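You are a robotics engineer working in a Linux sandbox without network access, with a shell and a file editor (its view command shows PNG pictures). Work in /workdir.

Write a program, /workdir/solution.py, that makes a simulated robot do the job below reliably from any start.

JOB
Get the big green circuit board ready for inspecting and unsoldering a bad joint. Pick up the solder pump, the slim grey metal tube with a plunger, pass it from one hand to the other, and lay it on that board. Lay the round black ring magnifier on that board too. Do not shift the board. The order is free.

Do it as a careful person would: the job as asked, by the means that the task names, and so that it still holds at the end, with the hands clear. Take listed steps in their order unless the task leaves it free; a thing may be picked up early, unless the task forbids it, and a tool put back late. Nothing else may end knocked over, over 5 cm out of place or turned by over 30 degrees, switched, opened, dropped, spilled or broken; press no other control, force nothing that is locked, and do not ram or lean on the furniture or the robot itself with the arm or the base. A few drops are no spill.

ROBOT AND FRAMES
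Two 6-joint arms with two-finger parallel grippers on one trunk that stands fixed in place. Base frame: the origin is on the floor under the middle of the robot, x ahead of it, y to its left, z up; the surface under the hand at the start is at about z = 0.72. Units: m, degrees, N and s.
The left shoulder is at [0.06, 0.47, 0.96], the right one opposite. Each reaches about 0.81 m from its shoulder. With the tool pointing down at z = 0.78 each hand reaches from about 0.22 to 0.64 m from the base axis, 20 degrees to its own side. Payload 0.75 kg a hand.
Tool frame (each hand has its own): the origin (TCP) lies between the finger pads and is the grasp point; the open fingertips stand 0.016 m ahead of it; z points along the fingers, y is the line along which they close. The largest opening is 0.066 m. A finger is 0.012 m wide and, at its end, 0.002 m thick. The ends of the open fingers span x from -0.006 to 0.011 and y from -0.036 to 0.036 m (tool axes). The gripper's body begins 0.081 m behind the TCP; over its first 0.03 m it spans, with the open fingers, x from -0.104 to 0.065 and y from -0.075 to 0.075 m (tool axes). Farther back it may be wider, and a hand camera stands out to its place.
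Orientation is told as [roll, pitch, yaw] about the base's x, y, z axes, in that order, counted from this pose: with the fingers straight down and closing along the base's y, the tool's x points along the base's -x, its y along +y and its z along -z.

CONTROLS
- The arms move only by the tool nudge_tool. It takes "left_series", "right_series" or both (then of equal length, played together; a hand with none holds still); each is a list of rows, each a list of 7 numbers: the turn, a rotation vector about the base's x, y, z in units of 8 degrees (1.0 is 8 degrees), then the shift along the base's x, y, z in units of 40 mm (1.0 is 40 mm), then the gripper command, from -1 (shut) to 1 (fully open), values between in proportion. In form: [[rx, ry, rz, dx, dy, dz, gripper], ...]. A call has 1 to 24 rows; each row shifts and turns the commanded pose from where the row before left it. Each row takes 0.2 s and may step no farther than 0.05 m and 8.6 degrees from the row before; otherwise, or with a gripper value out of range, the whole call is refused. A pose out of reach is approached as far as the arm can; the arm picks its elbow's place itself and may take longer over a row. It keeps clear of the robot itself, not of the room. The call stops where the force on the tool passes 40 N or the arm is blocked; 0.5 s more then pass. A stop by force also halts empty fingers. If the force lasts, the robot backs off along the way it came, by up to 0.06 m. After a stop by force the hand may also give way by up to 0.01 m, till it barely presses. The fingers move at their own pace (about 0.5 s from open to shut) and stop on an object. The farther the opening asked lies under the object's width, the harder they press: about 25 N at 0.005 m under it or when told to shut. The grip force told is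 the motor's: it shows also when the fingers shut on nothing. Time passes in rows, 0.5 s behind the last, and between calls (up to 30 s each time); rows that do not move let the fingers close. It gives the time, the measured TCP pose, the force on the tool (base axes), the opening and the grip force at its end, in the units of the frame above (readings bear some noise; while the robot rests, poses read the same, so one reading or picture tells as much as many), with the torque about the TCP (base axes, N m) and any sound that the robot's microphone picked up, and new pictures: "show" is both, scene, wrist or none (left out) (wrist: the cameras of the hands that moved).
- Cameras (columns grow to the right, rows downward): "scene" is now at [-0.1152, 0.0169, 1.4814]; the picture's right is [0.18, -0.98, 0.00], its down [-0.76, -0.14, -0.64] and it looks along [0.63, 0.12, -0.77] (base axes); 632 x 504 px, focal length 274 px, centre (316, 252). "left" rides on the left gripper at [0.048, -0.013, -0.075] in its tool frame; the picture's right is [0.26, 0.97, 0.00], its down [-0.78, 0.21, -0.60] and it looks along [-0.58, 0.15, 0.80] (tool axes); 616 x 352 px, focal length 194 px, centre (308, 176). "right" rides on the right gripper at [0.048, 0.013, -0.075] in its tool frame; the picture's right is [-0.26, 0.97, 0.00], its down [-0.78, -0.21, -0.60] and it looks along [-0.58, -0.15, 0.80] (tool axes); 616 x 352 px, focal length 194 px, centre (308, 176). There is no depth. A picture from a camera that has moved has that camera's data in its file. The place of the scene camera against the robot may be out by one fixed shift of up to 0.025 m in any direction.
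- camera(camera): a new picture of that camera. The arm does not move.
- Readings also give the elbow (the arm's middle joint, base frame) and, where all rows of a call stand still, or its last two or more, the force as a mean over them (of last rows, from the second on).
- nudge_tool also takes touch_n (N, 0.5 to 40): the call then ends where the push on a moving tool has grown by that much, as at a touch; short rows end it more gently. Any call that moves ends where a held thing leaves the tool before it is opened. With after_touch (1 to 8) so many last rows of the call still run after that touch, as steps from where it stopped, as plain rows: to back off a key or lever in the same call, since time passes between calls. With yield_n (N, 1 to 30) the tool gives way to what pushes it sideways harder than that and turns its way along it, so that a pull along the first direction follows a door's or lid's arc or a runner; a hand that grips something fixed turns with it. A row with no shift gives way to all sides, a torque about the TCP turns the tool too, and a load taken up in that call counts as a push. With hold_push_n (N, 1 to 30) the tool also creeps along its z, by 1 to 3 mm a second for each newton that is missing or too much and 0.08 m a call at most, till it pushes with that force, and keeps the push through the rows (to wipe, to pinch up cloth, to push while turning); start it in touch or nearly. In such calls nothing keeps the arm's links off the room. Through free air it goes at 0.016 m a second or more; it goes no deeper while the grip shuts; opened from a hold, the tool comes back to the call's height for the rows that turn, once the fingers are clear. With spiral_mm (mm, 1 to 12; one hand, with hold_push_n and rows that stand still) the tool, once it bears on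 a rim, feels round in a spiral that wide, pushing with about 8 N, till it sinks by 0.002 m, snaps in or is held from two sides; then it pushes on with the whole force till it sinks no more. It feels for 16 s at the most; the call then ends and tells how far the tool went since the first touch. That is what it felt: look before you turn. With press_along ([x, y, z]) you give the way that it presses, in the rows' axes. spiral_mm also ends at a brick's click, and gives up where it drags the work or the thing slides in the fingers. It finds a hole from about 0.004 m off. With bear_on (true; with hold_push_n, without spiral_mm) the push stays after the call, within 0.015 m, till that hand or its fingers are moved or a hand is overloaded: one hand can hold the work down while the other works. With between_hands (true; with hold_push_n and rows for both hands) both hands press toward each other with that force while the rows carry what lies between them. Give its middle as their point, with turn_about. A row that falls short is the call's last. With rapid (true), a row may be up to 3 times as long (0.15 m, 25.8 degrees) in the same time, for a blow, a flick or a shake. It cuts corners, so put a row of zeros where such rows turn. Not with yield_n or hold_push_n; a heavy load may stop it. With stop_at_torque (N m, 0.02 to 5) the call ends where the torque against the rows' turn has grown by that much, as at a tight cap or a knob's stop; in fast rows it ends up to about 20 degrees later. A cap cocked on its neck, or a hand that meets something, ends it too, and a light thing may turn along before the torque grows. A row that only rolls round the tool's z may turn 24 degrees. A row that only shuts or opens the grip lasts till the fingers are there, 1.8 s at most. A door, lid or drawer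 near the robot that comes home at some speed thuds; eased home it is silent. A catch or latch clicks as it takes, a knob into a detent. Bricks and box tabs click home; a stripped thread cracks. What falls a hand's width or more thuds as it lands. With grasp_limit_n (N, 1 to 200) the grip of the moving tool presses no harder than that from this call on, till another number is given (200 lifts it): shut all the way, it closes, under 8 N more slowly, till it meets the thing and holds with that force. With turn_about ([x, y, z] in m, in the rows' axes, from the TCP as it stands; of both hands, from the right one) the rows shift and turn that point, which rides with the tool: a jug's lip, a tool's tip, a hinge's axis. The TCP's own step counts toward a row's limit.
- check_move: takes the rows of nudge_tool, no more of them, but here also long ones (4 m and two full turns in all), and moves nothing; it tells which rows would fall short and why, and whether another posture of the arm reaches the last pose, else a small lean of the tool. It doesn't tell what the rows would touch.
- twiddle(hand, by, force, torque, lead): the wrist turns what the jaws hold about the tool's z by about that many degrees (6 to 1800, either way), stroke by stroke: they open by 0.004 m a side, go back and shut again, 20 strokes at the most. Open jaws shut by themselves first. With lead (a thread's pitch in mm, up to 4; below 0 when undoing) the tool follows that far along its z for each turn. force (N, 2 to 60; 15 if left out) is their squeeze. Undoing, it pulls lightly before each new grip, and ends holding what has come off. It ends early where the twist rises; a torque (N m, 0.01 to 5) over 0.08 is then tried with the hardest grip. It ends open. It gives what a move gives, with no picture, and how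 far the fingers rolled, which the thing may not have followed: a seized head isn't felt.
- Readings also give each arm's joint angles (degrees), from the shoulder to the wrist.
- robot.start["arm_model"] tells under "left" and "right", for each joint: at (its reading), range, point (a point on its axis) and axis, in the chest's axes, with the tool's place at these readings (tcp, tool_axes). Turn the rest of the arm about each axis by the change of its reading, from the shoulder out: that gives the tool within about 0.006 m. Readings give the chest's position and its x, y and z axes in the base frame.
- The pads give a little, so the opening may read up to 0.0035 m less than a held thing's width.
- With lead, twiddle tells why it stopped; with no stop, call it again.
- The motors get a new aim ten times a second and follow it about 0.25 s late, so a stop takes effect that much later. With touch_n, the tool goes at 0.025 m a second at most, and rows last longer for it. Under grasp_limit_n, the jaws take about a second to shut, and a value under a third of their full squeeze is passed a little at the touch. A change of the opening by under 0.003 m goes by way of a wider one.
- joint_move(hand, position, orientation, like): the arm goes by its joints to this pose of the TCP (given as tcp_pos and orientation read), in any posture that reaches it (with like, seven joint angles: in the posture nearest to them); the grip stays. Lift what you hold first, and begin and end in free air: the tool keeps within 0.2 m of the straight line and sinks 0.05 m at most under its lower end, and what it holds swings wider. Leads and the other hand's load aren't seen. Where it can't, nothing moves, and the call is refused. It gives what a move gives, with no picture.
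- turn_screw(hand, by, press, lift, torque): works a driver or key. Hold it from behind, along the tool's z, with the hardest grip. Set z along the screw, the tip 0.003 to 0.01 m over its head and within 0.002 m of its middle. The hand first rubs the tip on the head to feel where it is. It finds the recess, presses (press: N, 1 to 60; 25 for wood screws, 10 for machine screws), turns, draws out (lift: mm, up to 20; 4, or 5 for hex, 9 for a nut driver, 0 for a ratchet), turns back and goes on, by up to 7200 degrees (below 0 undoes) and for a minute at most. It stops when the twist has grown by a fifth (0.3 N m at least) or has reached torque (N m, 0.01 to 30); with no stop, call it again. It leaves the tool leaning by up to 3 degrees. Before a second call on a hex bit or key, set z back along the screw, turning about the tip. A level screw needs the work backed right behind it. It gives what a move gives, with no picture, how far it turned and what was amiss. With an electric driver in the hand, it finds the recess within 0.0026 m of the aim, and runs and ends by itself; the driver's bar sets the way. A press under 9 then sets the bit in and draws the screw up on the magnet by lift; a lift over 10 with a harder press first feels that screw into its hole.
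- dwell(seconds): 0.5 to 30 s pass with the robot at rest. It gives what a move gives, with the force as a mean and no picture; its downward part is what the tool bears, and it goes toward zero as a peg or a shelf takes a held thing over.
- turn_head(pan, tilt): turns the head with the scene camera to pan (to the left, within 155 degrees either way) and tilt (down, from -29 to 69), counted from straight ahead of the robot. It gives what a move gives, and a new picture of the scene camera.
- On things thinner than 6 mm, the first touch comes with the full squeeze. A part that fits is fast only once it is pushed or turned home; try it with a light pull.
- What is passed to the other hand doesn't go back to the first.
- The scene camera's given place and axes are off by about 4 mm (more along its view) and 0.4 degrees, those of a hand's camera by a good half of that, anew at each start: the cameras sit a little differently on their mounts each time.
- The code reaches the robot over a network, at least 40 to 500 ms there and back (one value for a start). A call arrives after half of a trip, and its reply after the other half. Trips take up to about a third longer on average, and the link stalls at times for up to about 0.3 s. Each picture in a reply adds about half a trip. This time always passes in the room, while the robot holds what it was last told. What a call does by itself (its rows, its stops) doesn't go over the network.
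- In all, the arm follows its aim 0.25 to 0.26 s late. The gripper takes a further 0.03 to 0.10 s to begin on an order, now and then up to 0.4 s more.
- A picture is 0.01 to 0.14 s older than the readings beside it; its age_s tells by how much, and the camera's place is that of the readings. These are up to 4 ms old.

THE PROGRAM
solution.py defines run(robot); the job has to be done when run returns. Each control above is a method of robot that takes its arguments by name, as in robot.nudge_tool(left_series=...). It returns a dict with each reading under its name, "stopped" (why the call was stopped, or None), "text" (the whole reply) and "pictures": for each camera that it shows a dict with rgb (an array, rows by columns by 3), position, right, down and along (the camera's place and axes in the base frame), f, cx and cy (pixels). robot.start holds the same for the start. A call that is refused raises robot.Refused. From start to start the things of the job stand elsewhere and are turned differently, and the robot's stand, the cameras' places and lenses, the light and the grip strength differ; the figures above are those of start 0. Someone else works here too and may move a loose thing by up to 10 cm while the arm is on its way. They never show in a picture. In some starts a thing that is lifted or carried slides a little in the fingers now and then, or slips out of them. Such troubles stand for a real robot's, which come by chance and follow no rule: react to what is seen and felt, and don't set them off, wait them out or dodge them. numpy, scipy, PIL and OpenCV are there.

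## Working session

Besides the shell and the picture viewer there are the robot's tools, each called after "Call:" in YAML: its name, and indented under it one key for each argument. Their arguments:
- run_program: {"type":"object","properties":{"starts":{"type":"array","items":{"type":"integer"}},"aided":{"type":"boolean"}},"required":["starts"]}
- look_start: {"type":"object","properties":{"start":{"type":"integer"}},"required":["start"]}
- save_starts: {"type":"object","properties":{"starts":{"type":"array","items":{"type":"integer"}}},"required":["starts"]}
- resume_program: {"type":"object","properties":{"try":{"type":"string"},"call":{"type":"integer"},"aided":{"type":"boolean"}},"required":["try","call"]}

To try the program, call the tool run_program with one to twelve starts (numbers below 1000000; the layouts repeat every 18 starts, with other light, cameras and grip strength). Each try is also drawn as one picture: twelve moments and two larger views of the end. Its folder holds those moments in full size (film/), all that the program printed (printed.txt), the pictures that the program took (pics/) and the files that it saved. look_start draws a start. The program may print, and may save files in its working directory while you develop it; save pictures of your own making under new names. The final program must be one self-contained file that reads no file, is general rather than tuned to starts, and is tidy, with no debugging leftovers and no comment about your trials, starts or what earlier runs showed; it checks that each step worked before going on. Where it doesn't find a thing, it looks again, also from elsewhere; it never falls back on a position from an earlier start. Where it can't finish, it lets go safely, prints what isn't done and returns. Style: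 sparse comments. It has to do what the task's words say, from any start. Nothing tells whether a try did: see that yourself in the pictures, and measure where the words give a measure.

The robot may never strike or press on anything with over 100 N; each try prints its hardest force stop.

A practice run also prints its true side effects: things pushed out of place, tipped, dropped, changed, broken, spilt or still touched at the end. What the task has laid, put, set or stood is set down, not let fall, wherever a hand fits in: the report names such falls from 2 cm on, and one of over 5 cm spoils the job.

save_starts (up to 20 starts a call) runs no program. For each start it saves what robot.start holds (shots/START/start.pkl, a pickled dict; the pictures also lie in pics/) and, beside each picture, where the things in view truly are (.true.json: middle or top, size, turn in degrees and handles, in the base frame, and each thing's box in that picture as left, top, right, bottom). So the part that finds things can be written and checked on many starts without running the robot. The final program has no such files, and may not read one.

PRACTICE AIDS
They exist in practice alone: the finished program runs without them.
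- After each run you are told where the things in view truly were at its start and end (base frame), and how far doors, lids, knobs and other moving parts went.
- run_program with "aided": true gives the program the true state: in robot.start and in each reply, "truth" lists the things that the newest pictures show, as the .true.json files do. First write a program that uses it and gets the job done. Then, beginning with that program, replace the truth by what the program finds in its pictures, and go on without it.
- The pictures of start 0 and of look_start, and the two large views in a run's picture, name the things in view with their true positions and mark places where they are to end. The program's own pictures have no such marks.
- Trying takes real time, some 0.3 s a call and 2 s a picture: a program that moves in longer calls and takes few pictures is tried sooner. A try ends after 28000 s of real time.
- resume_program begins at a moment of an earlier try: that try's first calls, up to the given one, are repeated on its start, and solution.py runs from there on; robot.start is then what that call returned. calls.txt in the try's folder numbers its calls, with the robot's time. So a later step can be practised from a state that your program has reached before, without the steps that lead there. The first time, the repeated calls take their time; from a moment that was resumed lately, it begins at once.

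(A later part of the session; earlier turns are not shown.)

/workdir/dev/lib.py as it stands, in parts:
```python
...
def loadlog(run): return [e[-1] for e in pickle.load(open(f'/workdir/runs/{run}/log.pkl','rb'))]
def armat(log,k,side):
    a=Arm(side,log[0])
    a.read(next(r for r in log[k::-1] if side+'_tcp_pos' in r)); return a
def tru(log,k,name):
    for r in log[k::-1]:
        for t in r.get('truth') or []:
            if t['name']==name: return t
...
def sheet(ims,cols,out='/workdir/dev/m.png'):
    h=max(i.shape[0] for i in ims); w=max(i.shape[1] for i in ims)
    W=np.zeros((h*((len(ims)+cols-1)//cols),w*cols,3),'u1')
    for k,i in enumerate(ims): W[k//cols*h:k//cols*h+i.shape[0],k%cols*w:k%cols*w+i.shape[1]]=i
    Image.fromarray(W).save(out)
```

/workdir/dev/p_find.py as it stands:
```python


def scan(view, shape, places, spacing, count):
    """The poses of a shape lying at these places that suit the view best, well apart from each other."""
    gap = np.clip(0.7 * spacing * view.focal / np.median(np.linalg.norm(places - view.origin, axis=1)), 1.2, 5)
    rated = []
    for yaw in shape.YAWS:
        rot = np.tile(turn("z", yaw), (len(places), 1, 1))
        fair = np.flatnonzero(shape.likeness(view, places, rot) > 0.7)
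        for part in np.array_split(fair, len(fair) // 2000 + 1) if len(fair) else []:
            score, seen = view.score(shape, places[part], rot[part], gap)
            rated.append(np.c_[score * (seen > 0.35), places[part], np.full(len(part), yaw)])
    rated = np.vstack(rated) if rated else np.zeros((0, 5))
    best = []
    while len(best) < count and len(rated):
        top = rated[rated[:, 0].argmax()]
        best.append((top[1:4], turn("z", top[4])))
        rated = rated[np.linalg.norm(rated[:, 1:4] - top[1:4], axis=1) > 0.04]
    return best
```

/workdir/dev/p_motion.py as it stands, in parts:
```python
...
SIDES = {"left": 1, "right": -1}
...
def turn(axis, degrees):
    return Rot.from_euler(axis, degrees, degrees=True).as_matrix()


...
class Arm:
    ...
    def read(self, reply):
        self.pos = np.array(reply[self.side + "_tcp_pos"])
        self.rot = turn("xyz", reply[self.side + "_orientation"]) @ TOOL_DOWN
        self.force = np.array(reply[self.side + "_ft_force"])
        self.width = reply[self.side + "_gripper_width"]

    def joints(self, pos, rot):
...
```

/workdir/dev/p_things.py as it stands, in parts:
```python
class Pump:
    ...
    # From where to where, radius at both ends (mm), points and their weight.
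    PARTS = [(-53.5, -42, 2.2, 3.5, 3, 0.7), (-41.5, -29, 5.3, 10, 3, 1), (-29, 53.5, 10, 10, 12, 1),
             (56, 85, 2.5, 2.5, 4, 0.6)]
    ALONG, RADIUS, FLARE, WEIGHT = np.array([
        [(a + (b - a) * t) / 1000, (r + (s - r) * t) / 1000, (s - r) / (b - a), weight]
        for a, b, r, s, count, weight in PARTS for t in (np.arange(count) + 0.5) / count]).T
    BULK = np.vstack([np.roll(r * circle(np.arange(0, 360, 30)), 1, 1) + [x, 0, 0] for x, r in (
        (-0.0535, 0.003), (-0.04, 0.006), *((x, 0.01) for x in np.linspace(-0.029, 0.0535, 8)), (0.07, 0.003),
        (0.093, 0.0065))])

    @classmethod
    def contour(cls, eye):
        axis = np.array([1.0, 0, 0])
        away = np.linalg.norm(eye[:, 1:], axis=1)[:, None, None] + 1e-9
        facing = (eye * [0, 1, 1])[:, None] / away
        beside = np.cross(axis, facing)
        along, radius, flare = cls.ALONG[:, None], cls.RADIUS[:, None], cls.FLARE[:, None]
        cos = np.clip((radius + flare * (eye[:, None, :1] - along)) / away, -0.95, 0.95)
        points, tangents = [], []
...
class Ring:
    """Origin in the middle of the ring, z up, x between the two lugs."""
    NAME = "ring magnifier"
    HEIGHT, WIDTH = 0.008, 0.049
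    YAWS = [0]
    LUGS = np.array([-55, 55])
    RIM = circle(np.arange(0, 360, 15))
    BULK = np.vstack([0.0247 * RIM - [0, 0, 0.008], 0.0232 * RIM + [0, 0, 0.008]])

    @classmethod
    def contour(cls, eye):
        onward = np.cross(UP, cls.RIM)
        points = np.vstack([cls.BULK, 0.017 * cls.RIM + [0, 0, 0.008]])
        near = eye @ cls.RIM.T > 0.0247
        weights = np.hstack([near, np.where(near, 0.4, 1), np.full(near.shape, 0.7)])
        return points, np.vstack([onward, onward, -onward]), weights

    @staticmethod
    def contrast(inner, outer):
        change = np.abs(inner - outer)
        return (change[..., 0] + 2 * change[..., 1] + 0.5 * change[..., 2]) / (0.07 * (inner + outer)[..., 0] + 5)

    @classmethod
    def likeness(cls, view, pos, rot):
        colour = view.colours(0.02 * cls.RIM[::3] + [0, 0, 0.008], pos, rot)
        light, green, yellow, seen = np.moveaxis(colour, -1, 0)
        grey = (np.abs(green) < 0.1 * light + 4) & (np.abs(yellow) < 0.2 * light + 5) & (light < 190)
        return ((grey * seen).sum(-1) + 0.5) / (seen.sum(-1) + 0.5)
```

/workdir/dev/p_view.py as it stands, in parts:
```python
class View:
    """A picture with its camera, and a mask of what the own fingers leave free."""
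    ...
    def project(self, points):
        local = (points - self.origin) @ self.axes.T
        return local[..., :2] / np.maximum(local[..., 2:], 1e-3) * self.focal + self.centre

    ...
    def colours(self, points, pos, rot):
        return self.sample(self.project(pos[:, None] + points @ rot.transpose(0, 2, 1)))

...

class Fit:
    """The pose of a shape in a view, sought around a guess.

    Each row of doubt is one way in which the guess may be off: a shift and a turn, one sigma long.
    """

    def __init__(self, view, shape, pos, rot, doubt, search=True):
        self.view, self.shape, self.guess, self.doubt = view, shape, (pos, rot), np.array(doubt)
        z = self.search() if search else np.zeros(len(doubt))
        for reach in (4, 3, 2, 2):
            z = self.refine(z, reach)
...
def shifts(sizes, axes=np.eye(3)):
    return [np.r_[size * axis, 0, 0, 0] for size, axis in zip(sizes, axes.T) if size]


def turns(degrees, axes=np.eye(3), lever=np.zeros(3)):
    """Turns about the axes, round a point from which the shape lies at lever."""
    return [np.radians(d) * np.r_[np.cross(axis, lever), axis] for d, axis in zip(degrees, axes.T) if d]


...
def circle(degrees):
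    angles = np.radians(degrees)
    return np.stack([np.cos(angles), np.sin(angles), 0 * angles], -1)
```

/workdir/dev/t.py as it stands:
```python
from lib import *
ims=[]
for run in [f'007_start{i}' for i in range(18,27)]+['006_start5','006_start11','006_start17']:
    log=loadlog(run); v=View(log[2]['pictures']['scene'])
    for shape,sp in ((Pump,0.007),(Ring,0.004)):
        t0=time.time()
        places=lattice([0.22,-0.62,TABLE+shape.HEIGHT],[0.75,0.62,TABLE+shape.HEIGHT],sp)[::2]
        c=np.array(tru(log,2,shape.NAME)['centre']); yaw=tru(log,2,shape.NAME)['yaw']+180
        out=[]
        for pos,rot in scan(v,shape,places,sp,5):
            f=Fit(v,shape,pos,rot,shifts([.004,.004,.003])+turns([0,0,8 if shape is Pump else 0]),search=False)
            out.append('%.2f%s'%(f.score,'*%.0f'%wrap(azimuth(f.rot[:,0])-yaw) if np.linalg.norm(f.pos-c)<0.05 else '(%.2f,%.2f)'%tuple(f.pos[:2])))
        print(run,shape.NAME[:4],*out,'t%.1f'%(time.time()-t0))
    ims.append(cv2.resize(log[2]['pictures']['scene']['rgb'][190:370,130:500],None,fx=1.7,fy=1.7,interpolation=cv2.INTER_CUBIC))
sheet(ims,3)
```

View /workdir/dev/m.png

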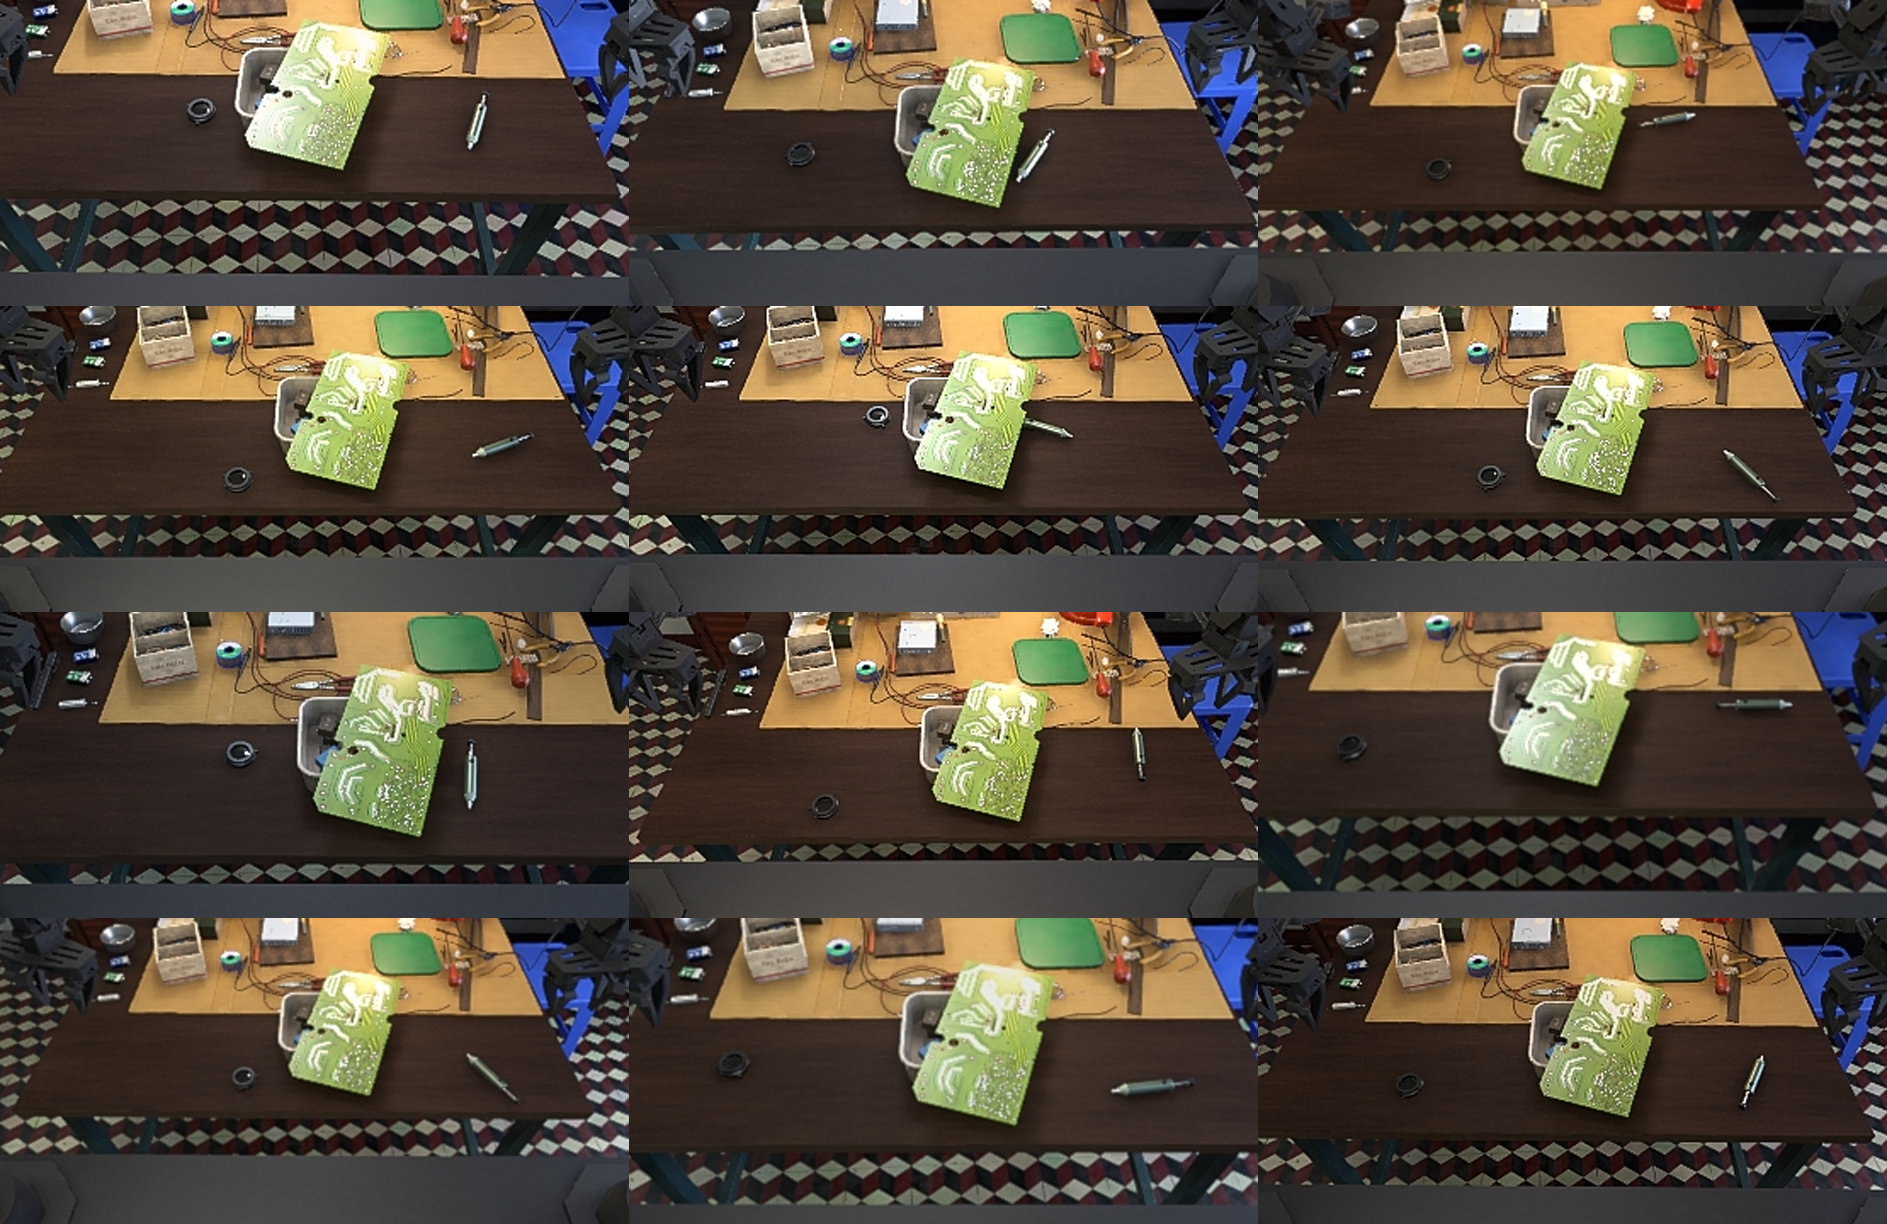

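```bash
cd /workdir/dev; python - <<'E'
s=open('p_view.py').read()
s=s.replace('''

class Fit:''','''
    def unrest(self, shape, pos, rot):
        """The share of the ground round each pose that is patterned rather than plain."""
        colour = self.colours(shape.HALO, pos, rot)
        light, seen = colour[..., 0], colour[..., 3] > 0.99
        step = np.abs(colour - np.roll(colour, 1, 1))[..., :3].sum(-1) / (0.15 * (light + np.roll(light, 1, 1)) + 4)
        seen &= np.roll(seen, 1, 1)
        return ((seen * step**2 / (step**2 + 1)).sum(-1) + 1) / (seen.sum(-1) + 2)


class Fit:''',1)
open('p_view.py','w').write(s)
s=open('p_things.py').read()
s=s.replace('''        (0.093, 0.0065))])
''','''        (0.093, 0.0065))])
    HALO = circle(np.arange(0, 360, 12)) * [0.085, 0.035, 0] + [0.012, 0, -0.01]
''')
s=s.replace('''0.0232 * RIM + [0, 0, 0.008]])
''','''0.0232 * RIM + [0, 0, 0.008]])
    HALO = 0.045 * RIM - [0, 0, 0.008]
''')
open('p_things.py','w').write(s)
s=open('p_find.py').read()
s=s.replace("rated.append(np.c_[score * (seen > 0.35), places","score -= 0.6 * view.unrest(shape, places[part], rot[part]) + (seen < 0.35)\n            rated.append(np.c_[score, places")
open('p_find.py','w').write(s)
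s=open('t.py').read()
s=s.replace("out.append('%.2f%s'%(f.score,","out.append('%.2f/%.2f%s'%(f.score,v.unrest(shape,f.pos[None],f.rot[None])[0],").replace('sp,5)','sp,4)')
open('t.py','w').write(s)
E
python t.py
```

```text
007_start18 sold 0.74/0.11*179 0.64/0.37(0.25,0.17) 0.47/0.19(0.45,0.02) 0.54/0.26(0.56,0.14) t1.2
007_start18 ring 0.84/0.06*-140 0.37/0.41(0.31,0.42) 0.53/0.22(0.65,0.10) 0.56/0.34(0.71,0.09) t0.2
007_start19 sold 0.71/0.28*2 0.62/0.26(0.25,0.07) 0.64/0.26(0.46,-0.20) 0.65/0.31(0.69,-0.62) t0.9
007_start19 ring 0.75/0.06*-62 0.66/0.39(0.26,-0.56) 0.68/0.27(0.45,0.08) 0.67/0.29(0.68,0.56) t0.1
007_start20 sold 0.69/0.14*5 0.58/0.26(0.55,0.07) 0.56/0.24(0.71,-0.05) 0.04/0.38(0.60,0.07) t0.5
007_start20 ring 0.76/0.06*-37 0.67/0.34(0.70,0.60) 0.79/0.43(0.75,0.60) 0.76/0.33(0.22,0.32) t0.1
007_start21 sold 0.77/0.10*-1 0.57/0.13(0.48,-0.42) 0.64/0.35(0.26,-0.45) 0.58/0.36(0.51,0.05) t0.7
007_start21 ring 0.81/0.06*-31 0.70/0.41(0.29,-0.37) 0.66/0.31(0.26,-0.43) 0.64/0.28(0.24,0.30) t0.1
007_start22 sold 0.69/0.22*2 0.09/0.39(0.62,0.02) 0.62/0.36(0.25,-0.47) 0.53/0.32(0.26,0.52) t0.9
007_start22 ring 0.85/0.10*-175 0.58/0.20(0.73,0.54) 0.68/0.36(0.26,-0.27) 0.68/0.39(0.29,-0.37) t0.1
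007_start23 sold 0.71/0.07*3 0.48/0.28(0.59,0.04) 0.48/0.15*172 0.59/0.29(0.53,-0.01) t0.6
007_start23 ring 0.80/0.06*111 0.48/0.17(0.71,0.56) 0.52/0.39(0.24,-0.42) 0.68/0.32(0.23,0.30) t0.1
007_start24 sold 0.76/0.15*180 0.38/0.26(0.25,0.08) 0.49/0.17*-2 0.56/0.26(0.50,-0.08) t0.8
007_start24 ring 0.84/0.06*-7 0.67/0.13(0.68,0.50) 0.80/0.37(0.50,0.60) 0.52/0.15(0.59,0.48) t0.2
007_start25 sold 0.76/0.19*3 0.66/0.18*178 0.47/0.26(0.69,0.51) 0.58/0.32(0.23,-0.53) t0.5
007_start25 ring 0.78/0.06*-62 0.83/0.43(0.70,0.60) 0.69/0.35(0.72,0.51) 0.65/0.22(0.23,0.30) t0.1
007_start26 sold 0.69/0.09*-5 0.42/0.18(0.61,-0.33) 0.51/0.33(0.64,0.15) 0.45/0.27(0.44,0.02) t0.9
007_start26 ring 0.78/0.06*-139 0.68/0.27(0.60,-0.39) 0.66/0.28(0.57,0.14) 0.67/0.38(0.30,0.41) t0.2
006_start5 sold 0.73/0.07*2 0.63/0.16*176 0.25/0.29(0.62,0.02) 0.46/0.30(0.58,0.09) t0.8
006_start5 ring 0.80/0.06*111 0.85/0.35(0.30,-0.36) 0.58/0.24(0.74,0.55) 0.56/0.36(0.27,0.49) t0.2
006_start11 sold 0.72/0.11*-2 0.60/0.15(0.43,-0.39) 0.53/0.23(0.53,-0.03) 0.30/0.38(0.61,0.01) t0.8
006_start11 ring 0.75/0.06*-178 0.56/0.25(0.71,0.54) 0.71/0.38(0.28,-0.37) 0.63/0.26(0.48,0.06) t0.1
006_start17 sold 0.78/0.06*0 0.70/0.14(0.40,-0.35) 0.56/0.23(0.52,-0.01) 0.69/0.51(0.44,-0.60) t0.5
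006_start17 ring 0.75/0.06*-136 0.79/0.16(0.70,0.55) 0.67/0.28(0.49,0.08) 0.58/0.42(0.75,0.55) t0.1
```

```bash
cd /workdir/dev; cat > fr.py <<'E'
from lib import *
def trace(run):
    raw=pickle.load(open(f'/workdir/runs/{run}/log.pkl','rb')); s=raw[0][2]
    out={}
    for side in SIDES:
        a=Arm(side,s); aim=a.aim; rows=[]
        for k,(n,kw,r) in enumerate(raw[1:],1):
            if n!='nudge_tool' or side+'_series' not in kw: continue
            for row in kw[side+'_series']:
                aim=(aim[0]+np.array(row[3:6])*0.04,Rot.from_rotvec(np.array(row[:3])*8,degrees=True).as_matrix()@aim[1])
            q0=a.joints(a.pos,a.rot); a.read(r); q=a.joints(a.pos,a.rot)
            if r['stopped']: break
            rows.append((k,a.joints(*aim)-q,q-q0,aim[0]-a.pos,q,len(kw[side+'_series'])))
        out[side]=rows
    return out
if __name__=='__main__':
    np.set_printoptions(precision=2,formatter={'float':lambda x:'%6.2f'%x})
    for run,side in (('006_start11','left'),('006_start5','right')):
        for k,e,dq,dp,q,n in trace(run)[side]: print('%2d %2d'%(k,n),e,np.round(dq,1),np.round(dp*1000).astype(int))
        print()
E
python fr.py
```

```text
 2 16 [ -0.09  -0.80   1.27   0.80  -0.77   0.09] [ 31.10 -37.10  39.20  -0.80  -2.50  45.90] [-3  3 -2]
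15 19 [ -0.13   0.90  -1.11   0.59  -0.09   0.11] [-16.00  35.50  -1.70 -98.20 -30.40  48.60] [ 3 -3 -3]
16  3 [ -0.05   1.15  -1.17   0.36   0.12   0.18] [ -7.10   8.40 -10.30  -3.80  -5.70  -1.00] [ 2 -3 -5]
17  7 [ -0.11   0.85  -1.35   0.98   0.28  -0.52] [ -4.20   7.10  -9.20  -1.50  -3.90  -1.80] [ 1 -4 -2]
18  2 [ -0.10   0.67  -1.06   0.95   0.24  -0.12] [ -0.00   0.20  -0.30   0.00   0.00  -0.40] [ 0 -3 -1]
21 18 [ -0.63  -0.95   0.33   1.66  -1.00  -1.72] [ -6.20   6.10 -28.30  95.00   6.50 -28.80] [ 0 -4  9]
22  2 [ -0.59   0.36   0.36   1.67  -1.10  -1.67] [ -0.00   1.70   2.30  -0.70  -5.20   1.00] [-1 -2 -5]
23  1 [ -0.64   0.55  -0.02   1.86  -0.94  -1.82] [  0.10   0.90   0.90  -0.50  -1.70   0.50] [-1 -3 -5]
24  1 [ -0.61   0.66  -0.15   1.95  -0.74  -1.88] [ -0.00   0.20   0.20  -0.20  -0.70   0.20] [-1 -2 -6]
25  1 [ -0.59   0.66  -0.12   1.92  -0.66  -1.75] [ -0.00   0.10   0.00  -0.00  -0.30  -0.10] [-1 -2 -6]
26  1 [ -0.58   0.75  -0.16   1.91  -0.70  -1.73] [ -0.00   0.10   0.10  -0.00  -0.10   0.00] [-1 -2 -7]
27  1 [ -0.56   0.70  -0.13   1.85  -0.77  -1.67] [ -0.00   0.00  -0.00   0.10   0.10  -0.10] [-1 -2 -6]
28  2 [ -0.49   0.72  -0.23   2.08  -0.64  -1.89] [ -0.10  -0.00   0.10  -0.20  -0.10   0.20] [ 0 -1 -6]
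30  1 [ -0.50   0.76  -0.32   2.10  -0.59  -1.91] [  0.00  -0.00   0.10  -0.00  -0.10   0.00] [ 0 -1 -6]
31  3 [ -0.38  -1.85  -1.18   1.88   0.16  -1.69] [ -0.10  -2.80  -3.00   1.60   8.40  -2.10] [ 5 -5 27]
32  7 [ -0.56  -1.56   0.43   1.98  -1.15  -1.90] [  4.10 -24.70  30.40  -3.70  -5.60   7.10] [ 1 -1 12]
33 18 [ -0.29   0.39   0.32   1.84  -1.37  -2.12] [ 38.00 -11.10  26.10  -5.00 -12.90   9.00] [ 1  2 -4]
34  3 [ -0.60   1.40  -0.20   2.83  -1.50  -3.61] [  0.30   8.70   3.50 -12.00 -11.70  13.40] [ 1  1 -9]
35  2 [ -0.54   1.44  -0.14   0.99  -1.74  -1.36] [ -0.10   4.80   0.20  -8.30  -4.10   8.20] [ 1  0 -9]
36  1 [ -0.63   1.38  -0.18   0.72  -1.96  -1.09] [  0.10   0.90   0.00  -2.00  -0.40   2.10] [ 1  0 -8]
37  1 [ -0.54   1.70  -0.61  -1.41  -1.85   0.51] [ -0.10   4.60   0.00 -16.10  -3.20  17.00] [ 2  1 -9]
38  1 [ -0.56   1.50  -0.64  -1.08  -1.79   0.68] [  0.00   0.50  -0.00  -1.90  -0.20   1.50] [ 3  1 -8]
39  1 [ -0.58   1.47  -0.72  -1.41  -1.77   0.97] [  0.00   0.40   0.00  -1.30  -0.20   1.40] [ 4  0 -7]
40  1 [ -0.61   1.48  -0.75  -0.98  -1.78   0.43] [  0.00   0.30  -0.00  -2.10  -0.10   2.30] [ 3  0 -7]
41  1 [ -0.60   1.34  -0.77  -1.10  -1.72   0.53] [ -0.00   0.50  -0.00  -1.60  -0.20   1.70] [ 4  0 -6]
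42  1 [ -0.64   1.46  -0.81  -1.17  -1.77   0.94] [  0.00   0.20  -0.00  -1.70  -0.10   1.40] [ 4  0 -7]
43  1 [ -0.58   1.73  -0.84  -1.78  -1.59   1.90] [ -0.10   0.10  -0.00  -1.20  -0.30   0.90] [ 3  0 -9]
44  1 [ -0.61   2.06  -0.96  -2.07  -1.61   2.27] [  0.00   0.00   0.10  -1.60  -0.10   1.50] [  2   0 -11]
45  1 [ -0.63   2.03  -0.93  -2.05  -1.62   2.24] [  0.00   0.00  -0.00  -0.00   0.00   0.00] [  2   0 -11]
46  2 [ -0.87   1.83  -0.80   0.05  -1.55  -0.42] [  0.20   0.20  -0.10  -2.10  -0.10   2.70] [  1  -2 -11]
47  2 [ -0.96  -0.91   0.01   4.04  -1.49  -4.56] [  0.10  -5.80  -0.00  29.60   4.80 -30.00] [ 4 -2  7]
48  5 [ -0.84  -0.85  -0.55   2.33  -0.94  -2.55] [ -0.10 -13.20  -2.20  21.20  13.90 -22.70] [ 7 -2  9]
49 24 [ -0.67   0.73  -1.15   1.70   0.23  -1.42] [-51.20  25.00 -44.90  16.00  15.60 -29.70] [ 0 -5 -1]
50  1 [ -0.84   0.73  -0.99   2.02   0.14  -1.93] [ -0.30   1.00  -1.90  -0.30   0.90   0.60] [-1 -5 -2]
51  2 [ -0.76   0.74  -0.16   2.03  -0.40  -2.01] [ -0.10   2.40   0.90  -0.10  -3.60   0.30] [-2 -2 -6]
52  1 [ -0.67   0.74  -0.29   1.84  -0.25  -1.75] [ -0.10   1.40   0.80   0.10  -2.20  -0.20] [-2 -2 -6]
53  1 [ -0.65   0.81  -0.32   1.91  -0.30  -1.89] [ -0.00   0.30   0.20  -0.10  -0.50   0.20] [-2 -2 -6]
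54  1 [ -0.67   0.77  -0.52   1.92  -0.26  -1.93] [  0.00   0.20   0.30  -0.00  -0.20   0.00] [-1 -3 -5]
55  1 [ -0.66   0.66  -0.45   1.90  -0.32  -1.90] [ -0.00   0.10  -0.10   0.00   0.10  -0.00] [-1 -3 -4]
56  2 [ -0.66   0.68  -0.56   1.94  -0.03  -1.94] [  0.00  -0.00   0.10  -0.00  -0.30   0.00] [-2 -3 -4]
57  3 [ -0.53  -1.67  -1.05   1.33   0.14  -1.16] [ -0.10  -3.30  -3.40   0.90   9.40  -1.20] [ 2 -7 24]
58 24 [ -0.41  -1.04   1.03   0.99  -0.78  -0.57] [ 41.90 -50.50  39.80   1.90  33.60  -3.70] [-2  2  0]
59  1 [ -0.56  -0.85   0.91   1.00  -0.39  -1.01] [  1.40  -0.40  -0.00   0.00   0.40   1.00] [-3  1  0]

 2 19 [  0.11  -1.14   0.85  -0.50  -0.21  -0.11] [ -6.90 -19.00   9.10   0.50   9.90 -21.60] [-4 -2  1]
 3 24 [ -0.47   0.01   0.95   1.14  -2.37  -0.93] [  1.30  18.00   5.90  -1.60 -23.00 140.10] [ 2  1 -4]
 4  8 [ -0.43   0.07   0.96   1.00  -2.36  -1.01] [  0.10   4.20  -0.40   0.10  -3.90  24.60] [ 2  1 -5]
 5  3 [ -0.41   0.37   1.38   0.95  -2.91  -0.89] [ -0.00   7.80   2.30   0.00 -10.30  -0.10] [-1  0 -7]
 6  2 [ -0.44   0.51   1.18   1.05  -2.85  -1.06] [  0.00   4.50   0.70  -0.10  -5.20   0.20] [-1 -1 -7]
 7  1 [ -0.42   0.47   1.17   1.07  -2.80  -1.06] [ -0.00   0.80   0.00  -0.00  -0.90   0.00] [-1  0 -7]
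 8  1 [ -0.42   0.61   0.84   1.33  -2.49  -1.34] [  0.00   4.70   0.10  -0.30  -5.00   0.30] [ 0  0 -6]
 9  1 [ -0.41   0.65   0.80   1.34  -2.48  -1.34] [ -0.00   0.30   0.00  -0.00  -0.30   0.00] [ 0  0 -6]
10  1 [ -0.45   0.66   0.78   1.35  -2.48  -1.39] [  0.00   0.30  -0.00  -0.00  -0.30   0.00] [ 0  0 -6]
11  1 [ -0.42   0.82   0.68   1.31  -2.44  -1.33] [ -0.00   0.20   0.10   0.00  -0.30  -0.10] [ 0  0 -7]
12  1 [ -0.40   0.81   0.67   1.31  -2.42  -1.31] [ -0.00   0.00   0.00  -0.00  -0.00  -0.00] [ 0  0 -7]
13  2 [ -0.76   0.79   0.64   1.00  -2.53  -1.40] [  0.40   0.00   0.00   0.30   0.10   0.10] [ 1 -3 -7]
14  2 [ -0.48  -1.52   0.68   1.00  -2.01  -1.17] [ -0.30  -5.90   0.10  -0.00   7.50  -0.20] [7 1 7]
15  6 [ -0.41  -2.05   0.98   0.76  -2.19  -0.82] [ -0.10 -13.90  -5.70   0.20  20.00  -0.40] [4 1 8]
16 24 [ -0.16   0.41  -0.74   2.37   0.25  -2.75] [ 23.00  17.70 -22.10  35.90 -31.20 -122.30] [2 4 3]
17  2 [ -0.05   0.24  -0.70   1.69   0.11  -2.12] [  0.50   1.30  -1.50   1.70  -0.50  -4.40] [2 4 4]
21  2 [ -0.21   0.11  -0.26   2.46   0.13  -2.82] [  0.20   0.10  -0.40  -0.80  -0.00   0.70] [1 2 3]
22  3 [ -0.57  -1.89   0.61   1.70   0.46  -2.15] [ -2.90 -11.00   7.50  -1.40   5.10   0.20] [-1 -3 14]
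23 18 [  0.25  -0.89   0.67  -0.80  -0.10   0.17] [-22.20 -29.30  13.30 -33.90  48.00 -38.90] [-3 -2  1]
78 24 [  0.50  -0.11   0.42  -0.71  -0.32   0.31] [ -0.30  -0.80   0.30  -0.10   0.20  -0.10] [-1  0 -2]
79  1 [  0.50  -0.11   0.42  -0.71  -0.32   0.31] [  0.00   0.00   0.00   0.00   0.00   0.00] [-1  0 -2]
```

```bash
cd /workdir/dev
cat > t.py <<'E'
from lib import *
X,Y=np.meshgrid(np.arange(-0.042,0.042,0.0002),np.arange(0.042,-0.042,-0.0002))
acc={}
for i in range(18,27):
    log=loadlog(f'007_start{i}')
    for k in range(3,len(log)):
        if 'left' not in log[k].get('pictures',{}): continue
        a=armat(log,k,'left'); pic=log[k]['pictures']['left']; v=View(pic,a); t=tru(log,k,Ring.NAME); c=np.array(t['centre'])
        f=Fit(v,Ring,c,turn('z',t['yaw']),shifts([.01,.01,.004])+turns([3,3,0],lever=c-a.pos))
        print(i,k,'%.3f'%np.linalg.norm(c-v.origin),np.round((f.pos-c)*1000,1),np.round(f.z[2]*4,1))
        for h in (-0.008,-0.004,0,0.004,0.008):
            uv=v.project(f.pos+np.stack([X,Y,0*X+h],-1)@f.rot.T).astype('f4')
            o=cv2.remap(pic['rgb'],uv,None,cv2.INTER_CUBIC).astype('f4'); acc.setdefault(h,[]).append(o/np.median(o))
ims=[]
for h,l in acc.items():
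    o=np.clip(np.median(l,0)*90,0,255).astype('u1')
    for r in (17,23.2,24.7,30,35): 
        for p in circle(np.arange(0,360,10)): cv2.circle(o,(int(210+r*5*p[0]),int(210-r*5*p[1])),1,(255,0,0) if r<25 else (255,255,0),-1)
    ims.append(o)
sheet(ims,5)
E
python t.py | paste - - -
```

```text
18 3 0.231 [-3.3 -7.8  7. ] 6.9	18 4 0.161 [-2.5 -4.2  5.5] 5.3	19 3 0.236 [-5.7 -0.5  3.2] 3.2
19 4 0.171 [-3.   1.1 -0.4] -0.5	19 5 0.134 [-2.8  1.8 -1.2] -1.2	20 3 0.238 [0.9 0.2 4.5] 4.5
20 4 0.173 [ 0.2 -0.3  4.6] 4.5	20 5 0.136 [-1.8  0.   4.3] 4.4	21 3 0.236 [1.4 6.6 3.9] 4.0
21 4 0.169 [-1.5  2.8  1.1] 1.0	22 3 0.232 [4.4 8.1 1.6] 1.6	22 4 0.158 [-1.7 -0.8 -1.6] -1.5
23 3 0.236 [ -3.4 -17.1   5.1] 4.9	23 5 0.169 [ 1.3 -8.   5.6] 5.3	24 3 0.235 [-0.   1.   5.9] 5.9
24 4 0.163 [-0.6  2.8  5.6] 5.4	24 5 0.135 [-1.3  3.6  5.1] 5.1	25 3 0.240 [-1.   3.6  2.7] 2.8
25 5 0.178 [-1.9  2.   1.7] 1.6	25 6 0.140 [-3.1  1.4  0.2] 0.2	26 3 0.236 [-8.9 -6.2  4. ] 4.1
26 4 0.169 [-6.1  2.   0.3] 0.3	26 5 0.136 [-5.9  4.1 -0.1] -0.1	
```

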